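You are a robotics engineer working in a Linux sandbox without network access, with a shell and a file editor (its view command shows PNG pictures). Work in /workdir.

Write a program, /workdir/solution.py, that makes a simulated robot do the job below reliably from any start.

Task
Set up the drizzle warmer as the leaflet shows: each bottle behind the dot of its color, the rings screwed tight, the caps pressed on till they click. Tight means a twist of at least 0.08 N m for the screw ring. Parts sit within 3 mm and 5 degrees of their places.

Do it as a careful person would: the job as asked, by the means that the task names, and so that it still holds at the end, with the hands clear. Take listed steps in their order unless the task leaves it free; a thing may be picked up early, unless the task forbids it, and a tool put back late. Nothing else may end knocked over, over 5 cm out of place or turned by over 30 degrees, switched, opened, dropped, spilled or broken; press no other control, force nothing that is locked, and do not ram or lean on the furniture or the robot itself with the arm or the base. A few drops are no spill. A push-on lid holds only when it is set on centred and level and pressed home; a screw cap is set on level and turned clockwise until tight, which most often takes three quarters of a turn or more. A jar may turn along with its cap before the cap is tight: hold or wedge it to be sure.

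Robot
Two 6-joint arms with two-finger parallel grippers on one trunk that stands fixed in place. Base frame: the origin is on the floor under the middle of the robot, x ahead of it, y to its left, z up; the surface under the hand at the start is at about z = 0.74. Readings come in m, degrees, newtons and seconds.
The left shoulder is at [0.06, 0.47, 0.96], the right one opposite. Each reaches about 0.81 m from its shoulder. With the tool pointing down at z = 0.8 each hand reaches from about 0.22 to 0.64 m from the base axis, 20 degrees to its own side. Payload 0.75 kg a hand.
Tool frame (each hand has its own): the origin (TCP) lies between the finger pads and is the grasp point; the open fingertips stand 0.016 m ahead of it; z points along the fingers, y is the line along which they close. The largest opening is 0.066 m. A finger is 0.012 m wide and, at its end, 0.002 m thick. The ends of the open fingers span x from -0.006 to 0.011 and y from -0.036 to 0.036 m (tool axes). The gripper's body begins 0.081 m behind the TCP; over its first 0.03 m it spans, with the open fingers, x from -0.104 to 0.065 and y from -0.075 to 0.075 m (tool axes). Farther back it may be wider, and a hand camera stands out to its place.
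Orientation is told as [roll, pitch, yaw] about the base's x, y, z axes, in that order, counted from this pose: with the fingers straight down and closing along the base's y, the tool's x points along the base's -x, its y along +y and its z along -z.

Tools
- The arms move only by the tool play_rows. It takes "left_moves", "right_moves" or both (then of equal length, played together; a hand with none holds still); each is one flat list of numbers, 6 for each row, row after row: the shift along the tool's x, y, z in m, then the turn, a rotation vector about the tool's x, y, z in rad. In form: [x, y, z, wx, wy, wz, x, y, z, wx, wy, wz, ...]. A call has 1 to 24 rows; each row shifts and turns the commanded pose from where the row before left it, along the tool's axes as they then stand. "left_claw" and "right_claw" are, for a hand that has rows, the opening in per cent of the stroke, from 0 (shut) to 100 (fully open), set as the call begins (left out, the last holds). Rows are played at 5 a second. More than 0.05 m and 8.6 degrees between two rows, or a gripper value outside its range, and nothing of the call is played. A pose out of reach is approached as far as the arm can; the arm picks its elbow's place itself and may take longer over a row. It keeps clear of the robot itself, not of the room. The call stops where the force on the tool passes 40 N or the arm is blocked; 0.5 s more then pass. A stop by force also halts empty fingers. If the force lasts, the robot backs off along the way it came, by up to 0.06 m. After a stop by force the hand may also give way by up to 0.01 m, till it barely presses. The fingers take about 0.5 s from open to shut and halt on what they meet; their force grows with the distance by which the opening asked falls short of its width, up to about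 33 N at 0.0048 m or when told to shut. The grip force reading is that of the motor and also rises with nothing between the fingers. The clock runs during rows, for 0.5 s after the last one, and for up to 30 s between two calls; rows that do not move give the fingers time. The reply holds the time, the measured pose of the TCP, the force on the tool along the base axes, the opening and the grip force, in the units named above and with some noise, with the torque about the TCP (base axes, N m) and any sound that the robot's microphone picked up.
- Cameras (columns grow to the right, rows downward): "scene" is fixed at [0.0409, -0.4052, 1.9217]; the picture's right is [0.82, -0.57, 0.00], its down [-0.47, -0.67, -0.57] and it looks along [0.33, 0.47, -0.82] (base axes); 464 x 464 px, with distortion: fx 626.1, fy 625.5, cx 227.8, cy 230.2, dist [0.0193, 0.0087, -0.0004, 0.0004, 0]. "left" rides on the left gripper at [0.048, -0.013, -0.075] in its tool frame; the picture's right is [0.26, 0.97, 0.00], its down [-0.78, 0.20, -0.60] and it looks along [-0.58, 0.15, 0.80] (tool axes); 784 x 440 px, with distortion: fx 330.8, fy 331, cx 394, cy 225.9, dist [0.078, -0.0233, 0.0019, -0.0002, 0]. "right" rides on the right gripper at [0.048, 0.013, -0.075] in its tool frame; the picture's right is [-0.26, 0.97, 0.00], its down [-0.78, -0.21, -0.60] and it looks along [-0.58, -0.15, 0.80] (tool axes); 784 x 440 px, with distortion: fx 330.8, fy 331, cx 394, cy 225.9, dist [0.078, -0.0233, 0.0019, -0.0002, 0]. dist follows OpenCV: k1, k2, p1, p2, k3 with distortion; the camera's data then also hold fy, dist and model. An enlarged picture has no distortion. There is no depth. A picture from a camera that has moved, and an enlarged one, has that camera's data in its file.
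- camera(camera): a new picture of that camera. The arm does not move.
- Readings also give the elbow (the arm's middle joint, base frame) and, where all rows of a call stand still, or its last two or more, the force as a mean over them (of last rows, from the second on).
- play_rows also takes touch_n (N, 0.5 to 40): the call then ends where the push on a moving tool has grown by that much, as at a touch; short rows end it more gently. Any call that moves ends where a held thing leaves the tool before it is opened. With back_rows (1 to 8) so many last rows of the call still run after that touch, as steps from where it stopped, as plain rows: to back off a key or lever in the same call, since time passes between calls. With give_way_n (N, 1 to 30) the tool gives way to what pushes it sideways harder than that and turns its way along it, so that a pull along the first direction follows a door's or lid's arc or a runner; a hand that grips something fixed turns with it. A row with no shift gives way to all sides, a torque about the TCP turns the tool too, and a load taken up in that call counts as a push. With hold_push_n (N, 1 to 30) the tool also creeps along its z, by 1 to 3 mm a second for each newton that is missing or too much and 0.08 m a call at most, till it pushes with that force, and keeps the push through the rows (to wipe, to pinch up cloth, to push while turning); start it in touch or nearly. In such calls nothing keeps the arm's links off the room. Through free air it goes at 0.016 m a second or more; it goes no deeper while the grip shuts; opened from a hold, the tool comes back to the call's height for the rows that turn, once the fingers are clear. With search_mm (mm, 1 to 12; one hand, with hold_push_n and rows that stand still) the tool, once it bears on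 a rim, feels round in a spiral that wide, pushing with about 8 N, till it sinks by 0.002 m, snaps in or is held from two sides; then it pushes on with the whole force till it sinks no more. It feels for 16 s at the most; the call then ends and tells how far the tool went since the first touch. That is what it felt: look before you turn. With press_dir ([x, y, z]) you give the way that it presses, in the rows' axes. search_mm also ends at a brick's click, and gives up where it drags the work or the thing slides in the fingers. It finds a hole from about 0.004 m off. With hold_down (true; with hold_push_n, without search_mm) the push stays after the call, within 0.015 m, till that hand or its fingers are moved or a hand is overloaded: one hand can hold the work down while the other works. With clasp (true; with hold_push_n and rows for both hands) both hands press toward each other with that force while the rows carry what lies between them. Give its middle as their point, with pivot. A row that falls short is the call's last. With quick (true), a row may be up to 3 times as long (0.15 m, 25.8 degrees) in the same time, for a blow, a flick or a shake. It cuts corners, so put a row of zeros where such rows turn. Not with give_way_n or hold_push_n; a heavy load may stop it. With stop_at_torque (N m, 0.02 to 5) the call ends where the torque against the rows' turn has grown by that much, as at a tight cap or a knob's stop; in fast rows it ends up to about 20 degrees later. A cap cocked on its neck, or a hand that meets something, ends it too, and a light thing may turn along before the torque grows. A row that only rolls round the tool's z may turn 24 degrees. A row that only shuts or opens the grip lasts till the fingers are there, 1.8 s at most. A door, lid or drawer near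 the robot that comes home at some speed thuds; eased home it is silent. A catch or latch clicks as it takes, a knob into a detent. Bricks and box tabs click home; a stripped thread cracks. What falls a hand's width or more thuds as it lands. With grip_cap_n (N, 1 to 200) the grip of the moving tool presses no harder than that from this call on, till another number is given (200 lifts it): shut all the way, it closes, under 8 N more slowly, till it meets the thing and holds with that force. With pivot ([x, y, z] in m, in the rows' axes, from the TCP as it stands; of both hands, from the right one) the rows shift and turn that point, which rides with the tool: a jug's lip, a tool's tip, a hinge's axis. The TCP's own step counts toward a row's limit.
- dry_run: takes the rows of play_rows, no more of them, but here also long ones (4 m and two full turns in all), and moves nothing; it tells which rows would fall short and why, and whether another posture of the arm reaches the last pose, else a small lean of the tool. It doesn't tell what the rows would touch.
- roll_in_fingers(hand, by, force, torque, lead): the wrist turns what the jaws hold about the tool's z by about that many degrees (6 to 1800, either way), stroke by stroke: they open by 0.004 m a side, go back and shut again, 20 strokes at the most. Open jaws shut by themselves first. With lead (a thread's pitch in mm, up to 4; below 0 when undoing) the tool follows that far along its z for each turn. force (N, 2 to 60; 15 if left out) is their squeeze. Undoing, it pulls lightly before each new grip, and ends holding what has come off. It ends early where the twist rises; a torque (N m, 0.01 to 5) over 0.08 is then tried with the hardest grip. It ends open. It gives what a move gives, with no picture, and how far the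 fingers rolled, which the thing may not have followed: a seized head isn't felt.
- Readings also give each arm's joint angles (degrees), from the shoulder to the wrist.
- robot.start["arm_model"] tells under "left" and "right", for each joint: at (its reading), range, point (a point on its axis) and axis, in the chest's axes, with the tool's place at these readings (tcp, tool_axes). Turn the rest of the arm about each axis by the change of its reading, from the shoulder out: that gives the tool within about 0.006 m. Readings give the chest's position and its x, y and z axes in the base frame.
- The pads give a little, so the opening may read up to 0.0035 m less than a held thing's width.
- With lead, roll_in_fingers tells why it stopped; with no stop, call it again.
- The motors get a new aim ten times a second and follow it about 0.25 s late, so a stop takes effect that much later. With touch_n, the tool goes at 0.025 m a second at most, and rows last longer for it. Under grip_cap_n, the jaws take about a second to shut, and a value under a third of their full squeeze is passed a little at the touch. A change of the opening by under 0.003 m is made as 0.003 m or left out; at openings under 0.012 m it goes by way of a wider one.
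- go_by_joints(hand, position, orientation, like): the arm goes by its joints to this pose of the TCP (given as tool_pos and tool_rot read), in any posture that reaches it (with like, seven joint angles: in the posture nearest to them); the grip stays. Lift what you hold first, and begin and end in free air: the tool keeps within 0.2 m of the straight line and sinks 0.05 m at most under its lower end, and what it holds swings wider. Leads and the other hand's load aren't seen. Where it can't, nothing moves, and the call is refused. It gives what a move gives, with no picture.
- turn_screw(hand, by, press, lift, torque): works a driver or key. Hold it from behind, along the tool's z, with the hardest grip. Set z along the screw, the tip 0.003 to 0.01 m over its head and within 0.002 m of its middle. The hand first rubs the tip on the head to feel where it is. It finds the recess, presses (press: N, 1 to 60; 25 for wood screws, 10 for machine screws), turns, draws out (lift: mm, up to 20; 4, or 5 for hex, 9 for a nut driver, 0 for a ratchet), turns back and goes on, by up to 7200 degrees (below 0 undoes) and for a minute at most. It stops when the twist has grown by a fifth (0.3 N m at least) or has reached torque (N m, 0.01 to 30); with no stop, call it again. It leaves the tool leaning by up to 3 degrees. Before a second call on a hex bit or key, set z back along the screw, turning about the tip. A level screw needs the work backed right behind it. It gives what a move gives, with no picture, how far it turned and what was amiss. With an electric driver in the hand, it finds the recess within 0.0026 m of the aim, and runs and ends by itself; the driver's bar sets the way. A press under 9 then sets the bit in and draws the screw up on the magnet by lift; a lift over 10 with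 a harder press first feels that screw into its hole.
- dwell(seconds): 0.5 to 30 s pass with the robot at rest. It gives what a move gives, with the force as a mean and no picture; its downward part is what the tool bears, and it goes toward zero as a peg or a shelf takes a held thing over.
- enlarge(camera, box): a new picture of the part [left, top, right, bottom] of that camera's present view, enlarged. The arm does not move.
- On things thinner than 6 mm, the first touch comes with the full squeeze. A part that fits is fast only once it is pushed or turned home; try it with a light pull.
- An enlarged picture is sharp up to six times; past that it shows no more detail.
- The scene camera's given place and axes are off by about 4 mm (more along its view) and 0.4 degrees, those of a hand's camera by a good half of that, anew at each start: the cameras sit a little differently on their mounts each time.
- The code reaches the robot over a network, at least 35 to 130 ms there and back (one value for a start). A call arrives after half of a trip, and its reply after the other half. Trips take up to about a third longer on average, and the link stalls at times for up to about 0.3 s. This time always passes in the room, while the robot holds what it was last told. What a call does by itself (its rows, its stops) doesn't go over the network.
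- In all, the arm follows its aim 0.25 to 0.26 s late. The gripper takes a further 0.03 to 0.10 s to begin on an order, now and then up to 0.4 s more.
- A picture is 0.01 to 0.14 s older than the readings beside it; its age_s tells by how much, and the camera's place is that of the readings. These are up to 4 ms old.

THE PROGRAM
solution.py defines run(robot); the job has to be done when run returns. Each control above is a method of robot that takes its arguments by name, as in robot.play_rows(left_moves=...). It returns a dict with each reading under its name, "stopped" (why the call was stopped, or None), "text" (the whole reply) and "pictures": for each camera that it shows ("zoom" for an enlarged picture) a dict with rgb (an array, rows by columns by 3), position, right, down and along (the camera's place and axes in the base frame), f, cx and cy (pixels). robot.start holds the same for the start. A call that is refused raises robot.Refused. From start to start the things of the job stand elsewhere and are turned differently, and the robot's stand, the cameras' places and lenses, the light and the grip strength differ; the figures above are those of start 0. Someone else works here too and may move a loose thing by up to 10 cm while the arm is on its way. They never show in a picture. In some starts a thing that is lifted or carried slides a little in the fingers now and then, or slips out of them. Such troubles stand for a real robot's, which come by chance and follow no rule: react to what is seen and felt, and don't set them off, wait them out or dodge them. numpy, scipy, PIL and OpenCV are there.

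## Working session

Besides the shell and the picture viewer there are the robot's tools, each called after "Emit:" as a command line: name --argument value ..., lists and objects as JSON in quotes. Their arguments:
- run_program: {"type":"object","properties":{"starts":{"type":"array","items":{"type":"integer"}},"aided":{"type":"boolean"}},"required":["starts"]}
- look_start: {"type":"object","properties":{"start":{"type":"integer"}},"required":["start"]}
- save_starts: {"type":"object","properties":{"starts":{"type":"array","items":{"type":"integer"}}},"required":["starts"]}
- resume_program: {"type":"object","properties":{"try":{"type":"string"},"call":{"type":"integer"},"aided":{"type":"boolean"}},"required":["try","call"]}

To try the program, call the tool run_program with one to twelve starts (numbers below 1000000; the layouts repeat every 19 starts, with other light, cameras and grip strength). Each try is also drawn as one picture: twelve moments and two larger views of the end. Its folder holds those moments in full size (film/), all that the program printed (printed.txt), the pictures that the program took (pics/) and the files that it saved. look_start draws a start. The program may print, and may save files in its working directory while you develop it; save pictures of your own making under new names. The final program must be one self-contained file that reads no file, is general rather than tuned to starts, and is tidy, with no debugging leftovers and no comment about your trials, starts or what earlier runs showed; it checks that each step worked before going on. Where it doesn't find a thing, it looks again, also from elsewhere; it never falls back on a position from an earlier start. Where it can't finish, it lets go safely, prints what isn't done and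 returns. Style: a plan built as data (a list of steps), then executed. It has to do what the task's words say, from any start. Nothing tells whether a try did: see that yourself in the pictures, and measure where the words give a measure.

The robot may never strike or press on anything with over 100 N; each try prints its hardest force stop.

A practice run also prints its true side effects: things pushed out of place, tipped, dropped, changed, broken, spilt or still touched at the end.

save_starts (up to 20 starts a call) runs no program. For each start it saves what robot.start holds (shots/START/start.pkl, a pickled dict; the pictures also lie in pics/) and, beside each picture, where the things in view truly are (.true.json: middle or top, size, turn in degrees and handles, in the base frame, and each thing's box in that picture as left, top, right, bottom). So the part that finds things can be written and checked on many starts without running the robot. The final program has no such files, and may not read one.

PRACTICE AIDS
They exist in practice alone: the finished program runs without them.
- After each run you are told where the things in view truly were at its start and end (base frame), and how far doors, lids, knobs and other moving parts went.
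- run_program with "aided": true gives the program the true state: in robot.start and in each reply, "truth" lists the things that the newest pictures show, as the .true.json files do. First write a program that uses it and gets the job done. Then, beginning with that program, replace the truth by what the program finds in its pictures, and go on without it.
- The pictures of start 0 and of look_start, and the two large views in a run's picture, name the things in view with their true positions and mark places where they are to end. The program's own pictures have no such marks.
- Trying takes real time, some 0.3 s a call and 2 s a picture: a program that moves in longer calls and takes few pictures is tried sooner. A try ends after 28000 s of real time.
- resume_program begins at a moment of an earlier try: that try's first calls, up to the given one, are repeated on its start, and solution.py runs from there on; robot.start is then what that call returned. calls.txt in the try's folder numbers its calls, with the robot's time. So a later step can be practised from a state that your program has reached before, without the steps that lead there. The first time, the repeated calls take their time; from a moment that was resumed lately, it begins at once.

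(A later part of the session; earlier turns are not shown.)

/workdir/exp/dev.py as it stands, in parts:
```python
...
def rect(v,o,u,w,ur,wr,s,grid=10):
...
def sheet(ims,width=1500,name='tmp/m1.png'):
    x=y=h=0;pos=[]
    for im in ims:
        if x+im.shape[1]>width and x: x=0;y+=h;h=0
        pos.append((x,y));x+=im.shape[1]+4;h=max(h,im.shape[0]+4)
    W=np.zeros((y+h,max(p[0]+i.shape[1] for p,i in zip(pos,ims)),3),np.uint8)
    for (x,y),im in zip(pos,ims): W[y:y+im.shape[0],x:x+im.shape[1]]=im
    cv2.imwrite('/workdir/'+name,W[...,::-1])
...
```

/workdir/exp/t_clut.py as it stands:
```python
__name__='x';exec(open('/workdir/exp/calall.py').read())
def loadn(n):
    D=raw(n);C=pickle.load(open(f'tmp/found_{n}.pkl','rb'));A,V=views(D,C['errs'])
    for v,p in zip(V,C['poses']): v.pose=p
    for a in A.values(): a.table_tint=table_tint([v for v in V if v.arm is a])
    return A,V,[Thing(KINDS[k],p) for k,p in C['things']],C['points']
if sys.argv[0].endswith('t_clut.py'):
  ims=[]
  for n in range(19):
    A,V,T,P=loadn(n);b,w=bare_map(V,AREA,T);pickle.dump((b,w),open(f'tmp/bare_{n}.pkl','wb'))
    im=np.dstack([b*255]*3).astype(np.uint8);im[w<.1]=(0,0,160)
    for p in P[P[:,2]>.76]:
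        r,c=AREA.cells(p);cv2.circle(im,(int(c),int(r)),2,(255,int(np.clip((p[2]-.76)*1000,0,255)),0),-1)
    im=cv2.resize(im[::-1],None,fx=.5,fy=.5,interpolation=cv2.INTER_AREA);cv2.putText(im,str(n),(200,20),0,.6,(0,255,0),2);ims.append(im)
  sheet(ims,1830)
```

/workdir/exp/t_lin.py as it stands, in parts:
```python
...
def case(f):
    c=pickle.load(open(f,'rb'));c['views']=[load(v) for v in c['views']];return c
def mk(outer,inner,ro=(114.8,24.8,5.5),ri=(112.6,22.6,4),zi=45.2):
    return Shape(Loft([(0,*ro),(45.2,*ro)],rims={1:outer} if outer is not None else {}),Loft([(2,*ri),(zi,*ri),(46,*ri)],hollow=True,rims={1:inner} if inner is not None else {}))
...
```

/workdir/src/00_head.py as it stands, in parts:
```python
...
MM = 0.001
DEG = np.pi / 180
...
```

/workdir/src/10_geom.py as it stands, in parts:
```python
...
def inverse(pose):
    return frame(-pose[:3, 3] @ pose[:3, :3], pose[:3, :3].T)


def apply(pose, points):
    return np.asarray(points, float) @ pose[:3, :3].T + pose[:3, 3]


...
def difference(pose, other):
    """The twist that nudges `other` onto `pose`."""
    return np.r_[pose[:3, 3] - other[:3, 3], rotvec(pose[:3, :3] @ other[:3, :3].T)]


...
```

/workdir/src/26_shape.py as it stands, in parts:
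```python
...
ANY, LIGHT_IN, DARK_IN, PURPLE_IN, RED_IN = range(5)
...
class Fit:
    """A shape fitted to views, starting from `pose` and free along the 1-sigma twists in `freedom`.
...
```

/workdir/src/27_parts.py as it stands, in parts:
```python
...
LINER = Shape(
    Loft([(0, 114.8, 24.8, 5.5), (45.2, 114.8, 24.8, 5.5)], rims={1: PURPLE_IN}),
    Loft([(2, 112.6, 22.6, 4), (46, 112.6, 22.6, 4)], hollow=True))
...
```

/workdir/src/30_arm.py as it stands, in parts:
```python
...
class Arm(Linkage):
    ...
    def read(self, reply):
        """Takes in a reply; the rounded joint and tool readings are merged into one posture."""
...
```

```bash
cd /workdir && cat src/70_job.py | tail -c +29001; cat src/90_run.py; cat exp/x_dbg.py
```

```text
# ---------------------------------------------------------------------------------------------
# The plan, in the leaflet's order
# ---------------------------------------------------------------------------------------------

Step = collections.namedtuple("Step", "title action arguments", defaults=[()])
SLOTS = range(len(SLOT_X))
PLAN = [
    Step("look over the table", Job.survey),
    Step("liner into the well", Job.put_liner),
    Step("cover onto the liner", Job.put_cover),
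    Step("hemmed-in parts to the front", Job.clear_parts),
    *[Step(f"bottle behind dot {slot + 1}", Job.put_bottle, (slot,)) for slot in SLOTS],
    *[Step(f"nozzle onto bottle {slot + 1}", Job.put_nozzle, (slot,)) for slot in SLOTS],
    *[Step(f"ring screwed tight on bottle {slot + 1}", Job.put_ring, (slot,)) for slot in SLOTS],
    *[Step(f"cap pressed onto bottle {slot + 1}", Job.put_cap, (slot,)) for slot in SLOTS],
    Step("thermometer into its hole", Job.put_thermometer),
]
ATTEMPTS = 6


def attempt(job, step):
    """Tries a step once; after any mishap the hands are freed for whatever comes next."""
    try:
        step.action(job, *step.arguments)
        return True
    except Exception as mishap:
        print(f"{step.title}: {mishap}")
    for _ in range(3):
        try:
            free_hands(job.world)
            break
        except Exception as mishap:
            print(f"freeing the hands: {mishap}")
    return False


def work_off(job, plan):
    """Like steps may wait for each other, but the next sort waits for them all. Returns what is undone."""
    undone = list(plan)
    for _, steps in itertools.groupby(plan, key=lambda step: step.action):
        steps = list(steps)
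        for step in steps * ATTEMPTS:
            if step in undone and attempt(job, step):
                undone.remove(step)
        if any(step in undone for step in steps):
            break
    return undone


def run(robot):
    job = Job(robot)
    undone = work_off(job, PLAN)
    for arm in job.world.arms:
        job.world.park(arm)
    print("Not done: " + "; ".join(step.title for step in undone) if undone else "The warmer is set up.")


# ======== development diagnostics (not part of the final program) ========
import pickle, time, traceback
np.set_printoptions(precision=1,suppress=True,linewidth=220,floatmode='fixed',sign=' ')
class D: n=0;calls=0;truth={};job=None;pics=0;step='';heard=[];robot=None;clock=0
def _draw(fit,label):
    for o in fit.outlines[:2]:
        im=o.view.rgb.copy();gap,clear=o.nearest_edges(3);near=np.hypot(.7,.1*MM*o.view.scale(fit.pose[:3,3]))
        for s,g,c in zip(o.spots,gap,clear): cv2.circle(im,tuple((s*8).round().astype(int).tolist()),10,(0,255,0) if abs(g)<1.5*near and c>.4 else (255,0,0),-1,cv2.LINE_AA,3)
        cv2.putText(im,'%d %s %.2f'%(D.n,label,fit.support),(4,20),0,.7,(255,255,0),2)
        cv2.imwrite('f%03d_%s%s.jpg'%(D.n,label,'' if o is fit.outlines[0] else '_b'),im[...,::-1],[1,85])
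_Fit=Fit
class Fit(_Fit):
    def __init__(self,shape,pose,views,freedom,others=(),coarse=True):
        import sys;who=sys._getframe(1).f_code.co_name;_Fit.__init__(self,shape,pose,views,freedom,others,coarse)
        if who in('find','landmark_tracks','take_stock','sight_fingers'): return
        D.n+=1;name=[k for k,v in globals().items() if v is shape][0].lower();d=difference(self.pose,pose)
        print('    f%d %s %s sup %.2f sh %.2f d'%(D.n,who,name,self.support,self.share),d[:3]/MM,d[3:]/DEG);_draw(self,who+'_'+name)
        if self.support<.5 or D.keep: pickle.dump(dict(name=name,pose=pose,freedom=freedom,views=[{k:x for k,x in v.__dict__.items() if k not in('arm','cache')} for v in views],others=[([k for k,v in globals().items() if v is s][0],p) for s,p in others]),open('f%03d.pkl'%D.n,'wb'))
D.keep=False;D.limit=1900;D.more=900
def truths(p,r=.02):
    for t in D.truth or []:
        m=t.get('centre')
        if m is not None and norm(np.array(m[:2])-p[:2])<r: print('      TRUE',t['name'],t['centre'],t['yaw'],t['tilt'])
def _wrap(owner,name,after):
    f=owner[name] if isinstance(owner,dict) else getattr(owner,name)
    def g(*a,**k):
        r=f(*a,**k);after(r,*a,**k);return r
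    owner.__setitem__(name,g) if isinstance(owner,dict) else setattr(owner,name,g)
def _note(a): return [l[:200] for l in a.reply['text'].split('\n') if not l.strip().startswith(('left_','right_','chest','clock'))]
def _force(a): return np.array(a.reply[a.side+'_wrist_force'])
def _read(r,a,reply):
    if reply is a.robot.start: return
    D.calls+=1;D.clock=reply['clock'];extra=[l for l in reply['text'].split('\n') if 'heard' in l]
    if (reply['stopped'] and 'torque' not in reply['stopped']) or extra: print('    !',D.robot.n,a.side,(reply['stopped'] or '')[:90],*extra)
_wrap(Arm,'read',_read)
_wrap(Arm,'settle',lambda r,a,pose,top,point=np.zeros(3),tolerance=.6*MM,afresh=True:norm(a.miss(pose,point))>tolerance and print('    settle left',a.miss(pose,point)/MM))
_wrap(Arm,'drop',lambda r,a,pose,top:norm(a.miss(pose,FINGERTIP))>4*MM and print('    drop miss',a.miss(pose,FINGERTIP)/MM))
_wrap(Arm,'lower',lambda r,a,pose,point=np.zeros(3),*x,**k:print('    lower miss',a.miss(pose,point)/MM,'F',_force(a)))
_take=take
def take(w,m):
    print('  take',m.thing.kind.name,m.arm.side,m.thing.middle/MM,'lean %.0f pitch %.0f'%(lean_of(m.thing.pose)/DEG,m.hold.pitch/DEG),'*'*(m.hold.grip.cost>0),'cost %.1f'%m.cost,'->',m.station[:3,3]/MM if m.station is not None else 'seat','call',D.robot.n)
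    try: _take(w,m)
    except Setback: print('    opening %.1f'%(m.arm.opening/MM));raise
    print('    took %.1f'%(m.arm.opening/MM),'off',(m.arm.load.hold-inverse(m.final.tool))[:3,3]/MM)
_wrap(globals(),'set_on',lambda r,a,pose,deep,att:print('    set_on',(a.load.thing.pose-pose)[:3,3]/MM,'F',_force(a)))
_wrap(globals(),'tip_in',lambda r,a,rim,*x:print('    tip_in',difference(a.load.thing.pose,rim)[:3]/MM,difference(a.load.thing.pose,rim)[3:]/DEG,'F',_force(a)))
def _turned(r,j,poses,*s,**k):
    a=j.world.arms[0];e=a.miss(poses[-1],Z*.011)/MM
    print(' %d%s:%.2f'%(len(poses),'s'*len(k),a.twist),e if norm(e)>2 else '',end='' if r else 'STOP')
_wrap(Job,'turn_through',_turned)
_wrap(Job,'screw_ring',lambda r,j,s,b:print(' turned %.0f'%(j.turned[s]/DEG)))
_wrap(Job,'lay_cap',lambda r,j,s:j.look_over(s))
_wrap(globals(),'press_home',lambda r,a,goal:print('    pressed',r,a.miss(goal,FINGERTIP)/MM,'over',(a.here-a.aim)[:3,3]/MM,_force(a)))
_wrap(Job,'look_over',lambda r,j,slot:(print('    yaw %.1f of %.1f'%(r[1]/DEG,yaw_of(j.one('cover').pose)/DEG)),truths(j.stacks[slot]['bottle'].middle)))
_wrap(World,'inspect',lambda r,w,t,p:print('  inspect',t.kind.name,p/MM,r,t.middle/MM,'lean %.0f'%(lean_of(t.pose)/DEG)))
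_wrap(World,'take_stock',lambda r,w,v:print('  stock',' '.join('%s%d'%(t.kind.name[:3],t.support*100) for t in w.things),'wall %.3f'%w.wall))
_wrap(Search,'find',lambda r,s,k,*a:s.grid is not AREA and print('    find',k.name,[(round(t.support,2),round(lean_of(t.pose)/DEG)) for t in r]))
import fcntl,ctypes,gc,resource
def _locked(owner,name):
    f=getattr(owner,name)
    def g(*a,**k):
        if D.lock: return f(*a,**k)
        D.lock=open('/workdir/tmp/heavy.lock');fcntl.flock(D.lock,fcntl.LOCK_EX)
        try: return f(*a,**k)
        finally:
            for v in a[1]: v.cache.clear()
            edge_directions.cache_clear();gc.collect();ctypes.CDLL('libc.so.6').malloc_trim(0);D.lock.close();D.lock=None
    setattr(owner,name,g)
D.lock=None;_locked(World,'take_stock');cv2.setNumThreads(1)
_attempt=attempt
def _save(job,name):
    names={id(t):i for i,t in enumerate(job.world.things)}
    pickle.dump(dict(arms=[dict({k:v for k,v in a.__dict__.items() if k not in('robot','lens','reply','load','lag','drop_lag')},lags=[{k:v for k,v in l.__dict__.items() if k!='linkage'} for l in(a.lag,a.drop_lag)],lens_data=dict(f=a.lens.focal[0],fy=a.lens.focal[1],cx=a.lens.centre[0],cy=a.lens.centre[1],dist=a.lens.bend)) for a in job.world.arms],things=[dict(t.__dict__,kind=t.kind.name) for t in job.world.things],
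        world={k:getattr(job.world,k) for k in('wall','clutter','table')},stacks=[{k:names[id(t)] for k,t in s.items()} for s in job.stacks],job=dict(turned=job.turned),n=D.n),open(name,'wb'))
def attempt(job,step):
    def action(*a):
        try: step.action(*a)
        except Setback: raise
        except Exception: traceback.print_exc();raise
    return _attempt(job,step._replace(action=action))
class Limit(BaseException): pass
class Counter:
    def __init__(s,r): s.r=r;s.n=0;s.start=r.start;s.Refused=r.Refused
    def __getattr__(s,k):
        f=getattr(s.r,k)
        def g(**a):
            s.n+=1
            try: r=f(**a)
            except s.Refused as e: print('    REFUSED',k,str(e)[:200]);raise
            if r.get('truth'): D.truth=r['truth']
            if s.n>D.limit: raise Limit('call limit')
            return r
        return g
_run=run
def run(robot):
    D.robot=Counter(robot);t=time.time()
    try: _run(D.robot)
    except BaseException: traceback.print_exc()
    print('calls',D.robot.n,'clock',D.clock,'real %.0f'%(time.time()-t))
def restore(robot,name,start):
    """Job from a saved state (for resume_program)."""
    S=pickle.load(open(name,'rb'));S0=pickle.load(open('/workdir/shots/%d/start.pkl'%(start%19),'rb'))
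    job=Job.__new__(Job);w=job.world=World.__new__(World);w.__dict__.update(S['world']);w.arms=[];D.n=S['n']
    for d in S['arms']:
        a=Arm.__new__(Arm);a.__dict__.update(d);a.robot=robot;a.load=None;a.shunned=d.get('shunned',[]);a.reply=robot.start
        pic=dict(rgb=np.zeros((*a.picture_size[::-1],3),np.uint8),**d['lens_data']) if 'lens_data' in d else S0['pictures'][a.side]
        a.lag,a.drop_lag=Lag(a),Lag(a,DROP_BIAS)
        for l,s in zip((a.lag,a.drop_lag),d.get('lags',[])): l.__dict__.update(s)
        a.lens=View(pic,a);w.arms.append(a)
    w.things=[]
    for d in S['things']:
        t=Thing(KINDS[d['kind']],d['pose']);t.__dict__.update(dict(d,kind=KINDS[d['kind']]));w.things.append(t)
    job.stacks=[{k:w.things[i] for k,i in s.items()} for s in S['stacks']]
    job.turned=[0.]*4
    for k,v in S.get('job',{}).items(): setattr(job,k,v)
    return job
def resumed(folder,call,first,last=99):
    """Makes run() carry on with PLAN[first:last] from a saved state."""
    global run
    def run(robot):
        global Job
        D.robot=Counter(robot);D.robot.n=call;D.limit=call+D.more;t=time.time()
        job=restore(D.robot,'/workdir/runs/%s/state_%d.pkl'%(folder,call),int(folder.split('start')[1]))
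        try:
            if callable(first): first(job)
            else: work_off(job,PLAN[first:last])
        except BaseException: traceback.print_exc()
        print('calls',D.robot.n,'clock',D.clock,'real %.0f'%(time.time()-t))
```

```bash
cd /workdir; echo; cat exp/t_lin.py exp/refit.py exp/ed.py; cat exp/sh.py
```

```text
exec(open('/workdir/exp/dev.py').read())
def case(f):
    c=pickle.load(open(f,'rb'));c['views']=[load(v) for v in c['views']];return c
def mk(outer,inner,ro=(114.8,24.8,5.5),ri=(112.6,22.6,4),zi=45.2):
    return Shape(Loft([(0,*ro),(45.2,*ro)],rims={1:outer} if outer is not None else {}),Loft([(2,*ri),(zi,*ri),(46,*ri)],hollow=True,rims={1:inner} if inner is not None else {}))
VAR=dict(cur=mk(PURPLE_IN,None),LD=mk(LIGHT_IN,DARK_IN),AD=mk(ANY,DARK_IN),L=mk(LIGHT_IN,None),Dn=mk(None,DARK_IN))
if __name__=='__main__':
  for s,ns in((17,(2,4)),(19,(2,4)),(1,(2,4)),(3,(2,4)),(4,(2,4)),(14,(2,4)),(16,(3,5)),(5,(2,4)),(8,(2,))):
    for n in ns:
        c=case('runs/045_start%d/f%03d.pkl'%(s,n));print(s,n,end=' ')
        for k,sh in VAR.items():
            f=Fit(sh,c['pose'],c['views'],c['freedom']);g=Fit(sh,c['pose'],c['views'],c['freedom']*4)
            d=lambda f:abs(apply(f.pose,[[.1,0,.045],[-.1,0,.045]])-apply(c['pose'],[[.1,0,.045],[-.1,0,.045]])).max()/MM
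            print('| %s %.2f %.1f  %.2f %4.1f'%(k,f.support,d(f),g.support,d(g)),end=' ')
        print()
exec(open('/workdir/exp/dev.py').read())
def case(run,n):
    d=pickle.load(open(glob.glob('/workdir/runs/%s*/f%03d.pkl'%(run,n))[0],'rb'));d['views']=[load(v) for v in d['views']];d['others']=[(globals()[k],p) for k,p in d['others']];return d
def refit(d,shape=None,**k): return Fit(shape or globals()[d['name'].upper()],k.get('pose',d['pose']),d['views'],k.get('freedom',d['freedom']),d['others'],k.get('coarse',True))
def sub(f,a,b):
    import glob
    f=glob.glob('/workdir/src/%s*'%f)[0] if '/' not in f else '/workdir/'+f
    s=open(f).read();assert s.count(a)==1,(f,s.count(a),a);open(f,'w').write(s.replace(a,b))
def cut(f,a,b,new):
    """replace from the start of a up to (not including) b"""
    import glob
    f=glob.glob('/workdir/src/%s*'%f)[0] if '/' not in f else '/workdir/'+f
    s=open(f).read();assert s.count(a)==1,(f,s.count(a),a);i=s.index(a);j=s.index(b,i+1) if b else len(s);open(f,'w').write(s[:i]+new+s[j:])
import sys,glob
exec(open('/workdir/exp/dev.py').read())
# sh.py RUN n n .. RUN n ..   (RUN contains '_')
ims=[]
for a in sys.argv[1:]:
    if '_' in a: run='/workdir/runs/'+a;continue
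    fs=sorted(glob.glob(run+'/pics/%03d_*.png'%int(a[1:]))) if a[0]=='p' else sorted(glob.glob(run+'/f%03d_*.jpg'%int(a)))
    for f in fs: ims.append(cv2.resize(cv2.imread(f)[...,::-1],None,fx=.75,fy=.75,interpolation=cv2.INTER_AREA))
sheet(ims,1780)
```

```bash
cd /workdir && cat exp/plan_all.sh exp/t_plan.py; ls runs | tail -30; df -h /workdir | tail -1
```

```text
export OMP_NUM_THREADS=1 OPENBLAS_NUM_THREADS=1; (python exp/t_plan.py 0 1 2 3 4 5 6 7 8 9 > tmp/c0.txt 2>&1 &  python exp/t_plan.py 10 11 12 13 14 15 16 17 18 > tmp/c1.txt 2>&1; wait); cat tmp/c0.txt tmp/c1.txt | sed -E 's/ [bnrc]:L\+[0-9]+=[0-3]\.[0-9]//g; s/ [nrc]:R\+[0-9]+=[4-8]\.[0-9]>L\+[0-9]+=[0-3]\.[0-9]//g; s/ wall.*lin:/ lin:/'
exec(open('/workdir/exp/t_clut.py').read())
def world(n):
    A,V,T,P=loadn(n);W=World.__new__(World);W.arms=list(A.values());W.things=T;import os
    if not os.path.exists(f'tmp/stand_{n}.pkl'):
        f=Search(V,Grid((.3,.3),(.75,.75),1.25*MM)).find(KINDS['stand'],T,2);print('stand',[round(t.support,2) for t in f]);pickle.dump(f[0].pose,open(f'tmp/stand_{n}.pkl','wb'))
    T.append(Thing(KINDS['stand'],pickle.load(open(f'tmp/stand_{n}.pkl','rb'))));W.map_clutter(V,P)
    for a in W.arms: a.parked=True
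    return W,V
LEVEL=dict(nozzle=.102,ring=.0988,cap=.1267)
def show(m,t0):
    tl=lambda T:np.arccos(-T[2,2])/DEG
    return '%s%+.0f%s%s=%.1f'%(m.arm.side[0].upper(),m.hold.pitch/DEG,'/%+.0f'%(m.hold.grip.lean/DEG) if m.hold.grip.lean else '' ,'*' if m.hold.grip.cost else '',m.cost)
if sys.argv[0].endswith('t_plan.py'):
  for n in map(int,sys.argv[1:]):
    W,V=world(n);W.match_colours(V);Wp=W.all('warmer')[0].pose;t0=time.time()
    print(n,'wall %.3f'%W.wall,end=' ')
    def do(name,things,seat,rise,bear=()):
        out=[]
        for hop in range(5):
            m=W.best_move(things,seat,rise,bear);out.append(show(m,t0))
            if not np.isfinite(m.cost): m.thing.pose=seat;break
            m.thing.pose=m.target
            if m.station is None: break
            if m.target[2,2]>.9: m.thing.pose=flat(*m.target[:2,3],TABLE,yaw_of(m.target))
            things=[m.thing]
        m.thing.placed=True;print(name+':'+'>'.join(out),end=' ');return m.thing
    do('lin',W.all('liner'),Wp@flat(0,0,.028),.04);do('cov',W.all('cover'),Wp@flat(0,0,.0535),.03,W.all('liner'))
    B=[Wp@flat(x*MM,0,.02) for x in SLOT_X]
    later=[Thing(KINDS[k],b@flat(0,0,z)) for b in B for k,z in(('bottle',0),('ring',.093),('cap',.1267))]
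    for t in W.things:
        if t.kind.name in('nozzle','ring','cap','thermometer'):
            m=W.clearing_move(t,later)
            if m: print('CLEAR',t.kind.name[:3],show(m,0),end=' ');t.pose=m.target
    st=[[do('b',[b for b in W.all('bottle') if b.slot==k],B[k],.06)] for k in range(4)]
    for name,z in LEVEL.items():
        pass
        for k in range(4): st[k].append(do(name[0],[t for t in W.all(name) if not t.placed],B[k]@flat(0,0,z),.045,st[k]))
    do('th',W.all('thermometer'),Wp@flat(.135,0,.02),.045);print('t%.0f'%(time.time()-t0),flush=True)
039_start10
040_start12
040_start7
041_start12
042_start12
043_start12
044_start1
044_start11
044_start13
044_start14
044_start15
044_start2
044_start3
044_start4
044_start5
044_start6
044_start8
044_start9
045_start1
045_start14
045_start16
045_start17
045_start19
045_start2
045_start3
045_start4
045_start5
045_start6
045_start8
045_start9
/dev/vda        252G  4.6G   77G   6% /
```

```bash
cd /workdir && cat exp/dev.py; grep -n "liner" runs/045_start17/printed.txt | head -30; python exp/sh.py 045_start17 1 2 4 045_start1 2 4 045_start4 4
```

```text
import sys,pickle,glob
exec(''.join(open(f).read() for f in sorted(glob.glob('/workdir/src/[0-9]*.py'))))
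np.set_printoptions(precision=2,suppress=True,linewidth=200,floatmode='fixed',sign=' ')
def load(d):
    v=View.__new__(View);v.__dict__.update(d);v.arm=None;v.cache={};return v
def rect(v,o,u,w,ur,wr,s,grid=10):
    a=np.arange(ur[0],ur[1],1/s);b=np.arange(wr[1],wr[0],-1/s)
    P=np.array(o)+a[None,:,None]*MM*np.array(u)+b[:,None,None]*MM*np.array(w)
    uv=v.project(P).astype(np.float32);im=cv2.remap(v.rgb,uv[...,0],uv[...,1],cv2.INTER_CUBIC)
    g=im.copy()
    for x in range(int(np.ceil(ur[0]/grid))*grid,ur[1],grid):
        i=int(round((x-ur[0])*s));g[:,i]=(0,255,255)
    for y in range(int(np.ceil(wr[0]/grid))*grid+grid,wr[1],grid):
        i=int(round((wr[1]-y)*s));g[i]=(0,255,255)
    im=cv2.addWeighted(im,.7,g,.3,0)
    for x in range(int(np.ceil(ur[0]/grid))*grid,ur[1],grid*(2 if grid*s<35 else 1)): cv2.putText(im,str(x),(int((x-ur[0])*s)+1,12),0,.36,(255,255,0),1)
    for y in range(int(np.ceil(wr[0]/grid))*grid,wr[1],grid): cv2.putText(im,str(y),(1,int((wr[1]-y)*s)-2),0,.36,(255,255,0),1)
    return im
def sheet(ims,width=1500,name='tmp/m1.png'):
    x=y=h=0;pos=[]
    for im in ims:
        if x+im.shape[1]>width and x: x=0;y+=h;h=0
        pos.append((x,y));x+=im.shape[1]+4;h=max(h,im.shape[0]+4)
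    W=np.zeros((y+h,max(p[0]+i.shape[1] for p,i in zip(pos,ims)),3),np.uint8)
    for (x,y),im in zip(pos,ims): W[y:y+im.shape[0],x:x+im.shape[1]]=im
    cv2.imwrite('/workdir/'+name,W[...,::-1])
def draw(fit,crop=True,scale=1,label=''):
    out=[]
    for o in fit.outlines:
        im=cv2.resize(o.view.rgb,None,fx=scale,fy=scale,interpolation=cv2.INTER_CUBIC) if scale!=1 else o.view.rgb.copy()
        gap,clear=o.nearest_edges(3);near=np.hypot(.7,.1*MM*o.view.scale(fit.pose[:3,3]))
        for s,g,c in zip((o.spots+.5)*scale-.5,gap,clear):
            cv2.circle(im,tuple((s*8).round().astype(int).tolist()),9,(0,255,0) if abs(g)<1.5*near and c>.4 else (255,0,0),-1,cv2.LINE_AA,3)
        if crop:
            a=np.maximum(o.spots.min(0)*scale-20,0).astype(int);b=(o.spots.max(0)*scale+20).astype(int);im=im[a[1]:b[1],a[0]:b[0]].copy()
        cv2.putText(im,'%s %.2f'%(label,fit.support),(2,12),0,.45,(255,255,0),1);out.append(im)
    return out
7:== 1 liner into the well call 78 t 115 cpu 45 mem 283
8:  take liner left [ 358.9  182.8  762.8] lean 0 pitch 0  cost 1.6 -> seat call 78
9:    f1 take liner sup 0.62 sh 0.64 d [-0.0  0.5  0.1] [ 0.0  0.0  0.1]
11:    f2 check_hold liner sup 0.44 sh 0.65 d [ 0.0 -0.7 -0.6] [-0.2  0.0 -0.0]
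15:    f4 check_hold liner sup 0.07 sh 0.65 d [-0.0  0.2 -0.2] [ 0.2 -0.0 -0.0]
16:    f5 check_hold liner sup 0.26 sh 0.55 d [ 0.2 -0.4 13.1] [-0.9  0.0  0.0]
17:    f6 check_hold liner sup 0.01 sh 0.55 d [ 0.0 -0.0  0.2] [-0.0  0.0 -0.0]
18:    f7 check_hold liner sup 0.41 sh 0.66 d [  0.2   0.1 -12.2] [ 2.3  0.0 -0.0]
22:    f9 check_hold liner sup 0.06 sh 0.66 d [ 0.0  0.7 -0.6] [ 0.8 -0.0 -0.0]
23:    f10 check_hold liner sup 0.23 sh 0.64 d [ 0.2 -0.3 11.5] [-0.6  0.0  0.0]
24:    f11 check_hold liner sup 0.01 sh 0.65 d [ 0.0  0.0 -0.0] [ 0.1  0.0  0.0]
25:    f12 check_hold liner sup 0.40 sh 0.67 d [  0.1   0.9 -11.2] [ 2.9 -0.0 -0.1]
29:    f14 check_hold liner sup 0.03 sh 0.67 d [ 0.0 -0.3  0.3] [-0.3  0.0  0.0]
30:    f15 check_hold liner sup 0.22 sh 0.67 d [  0.1   0.0  10.2] [-0.1 -0.0  0.0]
31:    f16 check_hold liner sup 0.02 sh 0.67 d [ 0.0 -0.0  0.1] [-0.1  0.0  0.0]
32:    f17 check_hold liner sup 0.37 sh 0.67 d [ -0.0   1.7 -10.8] [ 3.7 -0.0 -0.2]
36:    f19 check_hold liner sup 0.06 sh 0.67 d [ 0.0  1.1 -0.9] [ 1.2 -0.0 -0.0]
37:    f20 check_hold liner sup 0.23 sh 0.67 d [ 0.2 -0.3  9.8] [-0.6 -0.0  0.0]
38:    f21 check_hold liner sup 0.01 sh 0.67 d [ 0.0  0.0  0.0] [ 0.0  0.0  0.0]
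39:    f22 check_hold liner sup 0.38 sh 0.67 d [  0.0   1.2 -10.2] [ 3.8 -0.0 -0.1]
43:    f24 check_hold liner sup 0.04 sh 0.66 d [ 0.0  0.4 -0.4] [ 0.6  0.0 -0.0]
44:    f25 check_hold liner sup 0.22 sh 0.68 d [ 0.1 -0.2  9.2] [-0.5 -0.0  0.0]
45:liner into the well: the liner does not go into the well
46:    f26 check_hold liner sup 0.13 sh 0.68 d [ 1.3 -0.0  1.5] [-0.0 -2.0  0.0]
47:    f27 check_hold liner sup 0.11 sh 0.65 d [ -6.2  -0.1 -11.8] [-0.2  8.9  0.0]
65:== 1 liner into the well call 221 t 264 cpu 47 mem 282
66:liner into the well: no way is open to bring a liner to its place
67:== 1 liner into the well call 224 t 268 cpu 48 mem 235
68:liner into the well: no way is open to bring a liner to its place
69:== 1 liner into the well call 227 t 271 cpu 48 mem 235
```

View /workdir/tmp/m1.png

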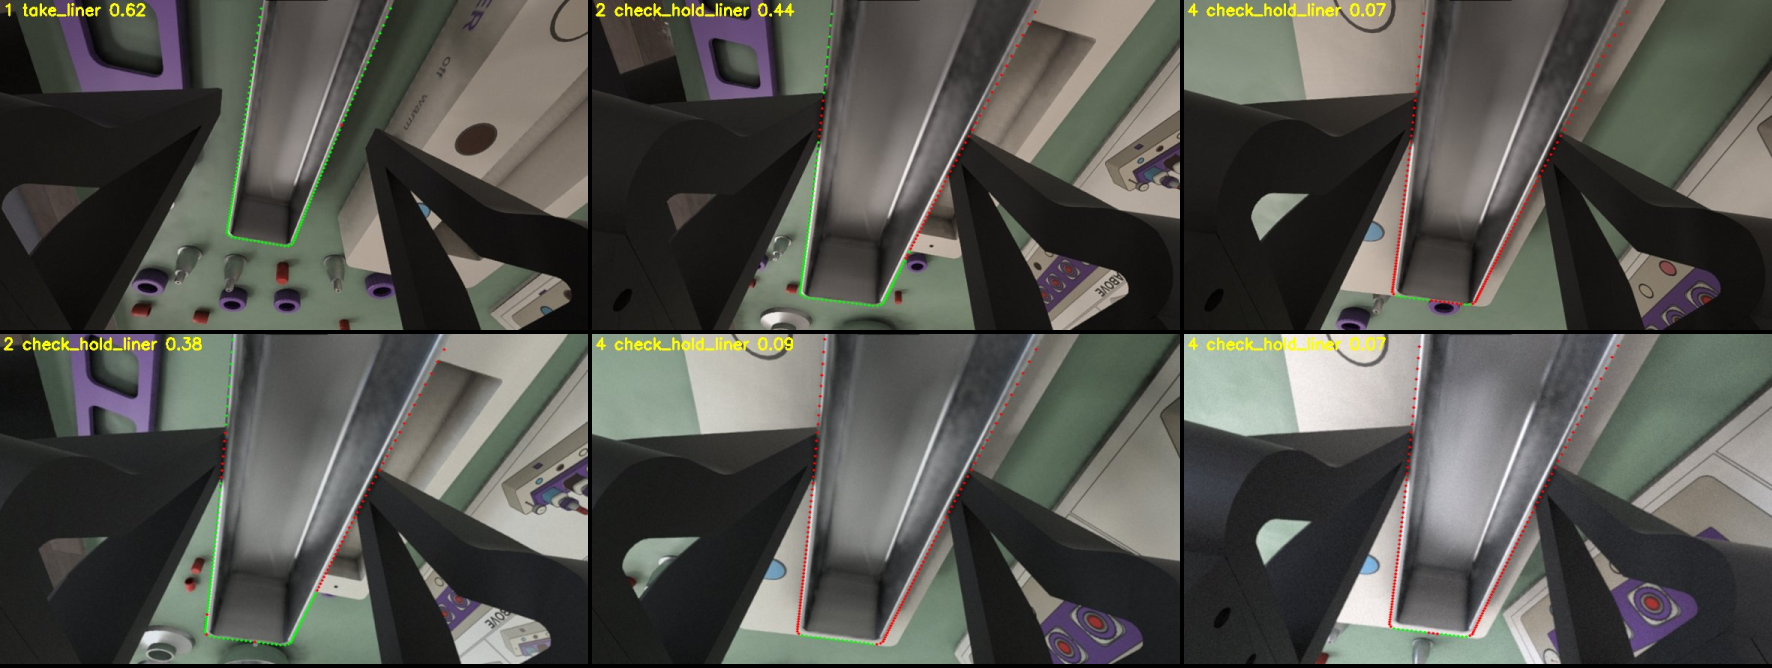

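```bash
cd /workdir && cat > exp/t_lin2.py <<'EOF'
exec(open('/workdir/exp/t_lin.py').read().split("if __name__")[0])
ims=[]
for s,n in((17,2),(1,2),(4,2),(3,2)):
    c=case('runs/045_start%d/f%03d.pkl'%(s,n));v=c['views'][0]
    f=Fit(LINER,c['pose'],c['views'],c['freedom']);P=f.pose
    eye=apply(inverse(P),v.eye);print(s,f.support,'eye',eye/MM)
    sx=-np.sign(eye[0]) if abs(eye[0])>.01 else 1
    ims.append(rect(v,apply(P,Z*.0452),P[:3,0]*sx,P[:3,1]*sx,(70,125),(-32,32),8,5))
sheet(ims,1800)
EOF
python exp/t_lin2.py
```

```text
17 0.4359820998639538 eye [-42.50 -12.66 120.88]
1 0.3823272903581878 eye [-40.70 -11.32 117.16]
4 0.30118745637788713 eye [-42.86 -11.80 122.60]
3 0.36960752557954163 eye [-44.53 -10.89 117.80]
```

View /workdir/tmp/m1.png

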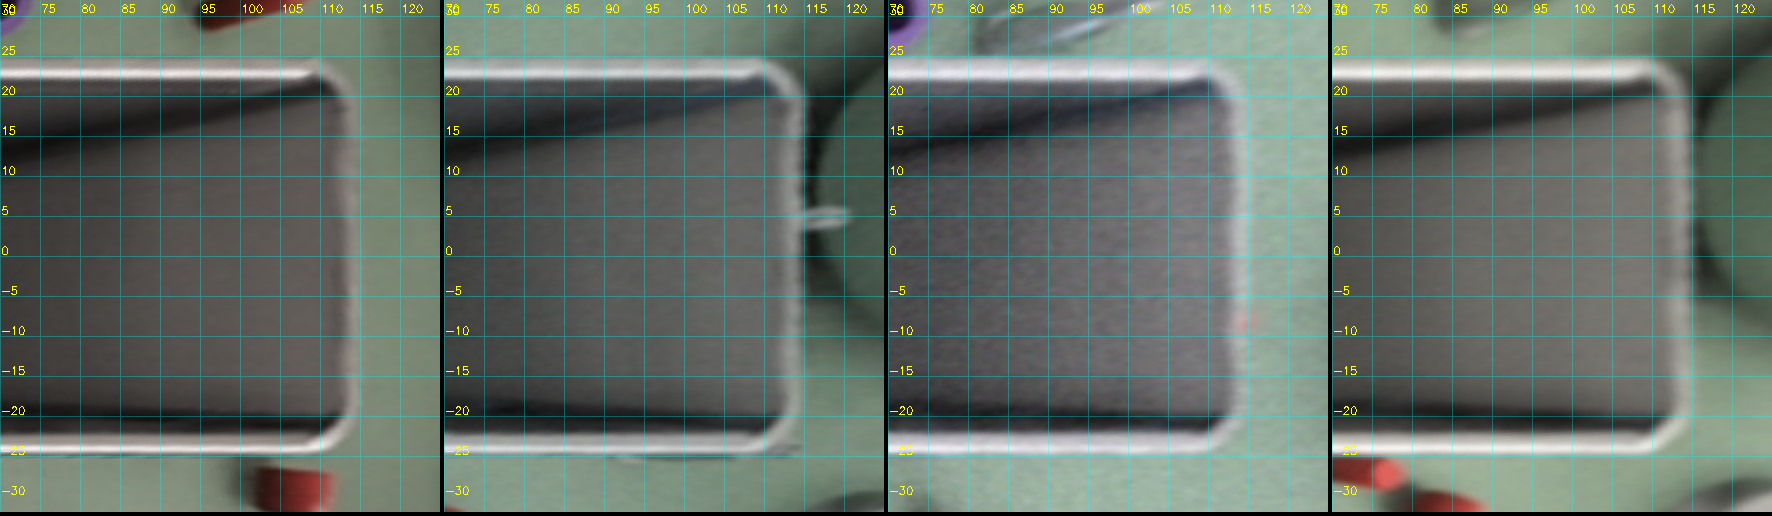

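```bash
cd /workdir && cat exp/t_clut.py | head -30; cat > exp/t_lin3.py <<'EOF'
exec(open('/workdir/exp/t_lin.py').read().split("if __name__")[0])
VAR=dict(cur=mk(PURPLE_IN,None),a=mk(None,DARK_IN,ri=(113,22.8,3.5),zi=44.4),b=mk(LIGHT_IN,DARK_IN,ri=(113,22.8,3.5),zi=44.4),c=mk(ANY,DARK_IN,ri=(113,22.8,3.5),zi=44.4),d=mk(PURPLE_IN,DARK_IN,ri=(113,22.8,3.5),zi=44.4))
for s,ns in((17,(2,4)),(19,(2,4)),(1,(2,4)),(3,(2,4)),(4,(2,4)),(14,(2,4)),(16,(3,5)),(5,(2,4)),(8,(2,))):
    for n in ns:
        c=case('runs/045_start%d/f%03d.pkl'%(s,n));print('%2d'%s,n,end=' ')
        sx=-np.sign(apply(inverse(c['pose']),c['views'][0].eye)[0])
        for k,sh in VAR.items():
            f=Fit(sh,c['pose'],c['views'],c['freedom']*2)
            r=inverse(c['pose'])@f.pose;d=difference(r,np.eye(4))
            print('|%s %.2f %4.1f %4.1f %4.1f p%4.1f'%(k,f.support,d[0]/MM*sx,d[1]/MM*sx,d[2]/MM,d[4]/DEG*sx),end=' ')
        print()
EOF
python exp/t_lin3.py
```

```text
__name__='x';exec(open('/workdir/exp/calall.py').read())
def loadn(n):
    D=raw(n);C=pickle.load(open(f'tmp/found_{n}.pkl','rb'));A,V=views(D,C['errs'])
    for v,p in zip(V,C['poses']): v.pose=p
    for a in A.values(): a.table_tint=table_tint([v for v in V if v.arm is a])
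    return A,V,[Thing(KINDS[k],p) for k,p in C['things']],C['points']
if sys.argv[0].endswith('t_clut.py'):
  ims=[]
  for n in range(19):
    A,V,T,P=loadn(n);b,w=bare_map(V,AREA,T);pickle.dump((b,w),open(f'tmp/bare_{n}.pkl','wb'))
    im=np.dstack([b*255]*3).astype(np.uint8);im[w<.1]=(0,0,160)
    for p in P[P[:,2]>.76]:
        r,c=AREA.cells(p);cv2.circle(im,(int(c),int(r)),2,(255,int(np.clip((p[2]-.76)*1000,0,255)),0),-1)
    im=cv2.resize(im[::-1],None,fx=.5,fy=.5,interpolation=cv2.INTER_AREA);cv2.putText(im,str(n),(200,20),0,.6,(0,255,0),2);ims.append(im)
  sheet(ims,1830)
17 2 |cur 0.44  0.9 -0.0 -0.7 p-0.2 |a 0.99  3.9  0.2 -1.2 p-0.0 |b 0.80  2.8  0.3 -1.1 p-0.1 |c 0.83  2.7  0.3 -1.1 p-0.1 |d 0.60  1.6  0.3 -1.1 p-0.3 
17 4 |cur 0.07 -0.0 -0.0 -0.4 p 0.1 |a 0.97  2.8  0.3 -2.2 p-0.5 |b 0.83  1.9  0.2 -2.1 p-0.4 |c 0.87  1.9  0.2 -2.1 p-0.5 |d 0.48  1.4  0.1 -2.1 p-0.5 
19 2 |cur 0.38 -0.0  0.0 -0.2 p-0.0 |a 0.98  3.2  0.3 -1.2 p-0.1 |b 0.85  2.1  0.2 -1.0 p-0.0 |c 0.88  2.1  0.3 -1.0 p-0.0 |d 0.56  1.7  0.3 -1.3 p-0.2 
19 4 |cur 0.06 -0.5  0.1 -0.5 p 0.5 |a 0.90  1.3 -0.0 -2.9 p 0.5 |b 0.81  3.1 -0.1 -2.8 p 0.4 |c 0.84  0.1  0.0 -2.8 p 0.5 |d 0.45  0.6 -0.0 -2.9 p 0.5 
 1 2 |cur 0.38  0.2  0.2  0.2 p-0.1 |a 0.99  3.0  0.3 -0.8 p-0.1 |b 0.82  1.8  0.3 -0.6 p-0.1 |c 0.84  1.7  0.2 -0.6 p-0.2 |d 0.58  1.2  0.2 -0.6 p-0.5 
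 1 4 |cur 0.09 -0.1 -0.1 -0.3 p 0.1 |a 0.96  3.1  0.2 -1.2 p 0.9 |b 0.79  2.5  0.1 -1.0 p 0.8 |c 0.82 -0.5  0.2 -1.0 p 0.9 |d 0.41  0.0 -0.1 -0.7 p-0.1 
 3 2 |cur 0.38  1.3  0.1 -0.7 p-0.3 |a 0.99  4.4  0.2 -1.5 p-0.1 |b 0.78  2.8  0.2 -1.4 p-0.3 |c 0.80  2.8  0.2 -1.4 p-0.3 |d 0.56  2.2  0.2 -1.4 p-0.5 
 3 4 |cur 0.11  1.1  0.3 -0.1 p-0.9 |a 0.94  4.1  0.1 -2.0 p-1.5 |b 0.78  3.4  0.1 -1.9 p-1.5 |c 0.76  1.4  0.1 -2.0 p-1.5 |d 0.51  3.4  0.1 -2.0 p-1.5 
 4 2 |cur 0.30  0.4  0.0 -0.1 p-0.1 |a 0.98  4.7  0.3 -1.4 p 0.0 |b 0.78  2.8  0.2 -1.1 p-0.3 |c 0.81  2.7  0.2 -1.1 p-0.3 |d 0.44  2.2 -0.0 -0.5 p-0.2 
 4 4 |cur 0.07  0.2 -0.0  0.0 p-0.2 |a 0.98  4.0  0.3 -1.6 p 0.9 |b 0.72 -0.5  0.2 -1.3 p 1.0 |c 0.79  0.2  0.2 -1.3 p 0.9 |d 0.45 -0.2  0.2 -1.5 p 1.0 
14 2 |cur 0.33  0.4  0.0  0.0 p-0.5 |a 0.98  3.3  0.3 -0.6 p-0.4 |b 0.85  2.1  0.3 -0.5 p-0.4 |c 0.89  2.1  0.3 -0.4 p-0.3 |d 0.57  1.9  0.3 -0.6 p-0.5 
14 4 |cur 0.06 -0.1  0.1 -0.6 p 0.1 |a 0.91  1.1  0.0 -1.7 p 1.3 |b 0.74 -0.1  0.0 -1.6 p 1.3 |c 0.81 -0.3  0.1 -1.7 p 1.3 |d 0.45  0.4  0.0 -1.6 p 1.3 
16 3 |cur 0.36  0.3  0.0  0.0 p-0.1 |a 0.99  3.2  0.2 -0.7 p-0.1 |b 0.69  1.7  0.0 -1.7 p-0.9 |c 0.87  1.9  0.2 -0.4 p 0.0 |d 0.55  2.0 -0.0 -0.1 p-0.1 
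16 5 |cur 0.06 -0.1 -0.1 -0.5 p 0.1 |a 0.92  1.3  0.1 -2.0 p 1.5 |b 0.77 -0.2  0.1 -1.8 p 1.5 |c 0.85 -0.5  0.1 -1.8 p 1.5 |d 0.46  0.4  0.1 -1.9 p 1.4 
 5 2 |cur 0.39 -0.2  0.0  0.0 p-0.3 |a 0.98  3.6  0.2 -0.7 p-0.0 |b 0.80  2.5  0.2 -0.6 p-0.1 |c 0.83  2.5  0.2 -0.6 p-0.1 |d 0.55  0.9  0.2 -0.6 p-0.5 
 5 4 |cur 0.21 -1.2  0.1 -0.7 p 2.0 |a 0.68 -5.0  0.1 -3.5 p 6.5 |b 0.68 -4.4  0.1 -2.8 p 7.1 |c 0.71 -5.2  0.2 -2.5 p 7.0 |d 0.42 -4.5 -0.1 -4.0 p 6.4 
 8 2 |cur 0.32  0.4  0.0 -0.1 p-0.2 |a 0.87  1.1  0.3 -0.4 p 0.0 |b 0.75  1.0  0.2 -0.2 p 0.1 |c 0.79 -1.5  0.4 -0.3 p 0.2 |d 0.54  0.9  0.1 -0.1 p 0.2 
```

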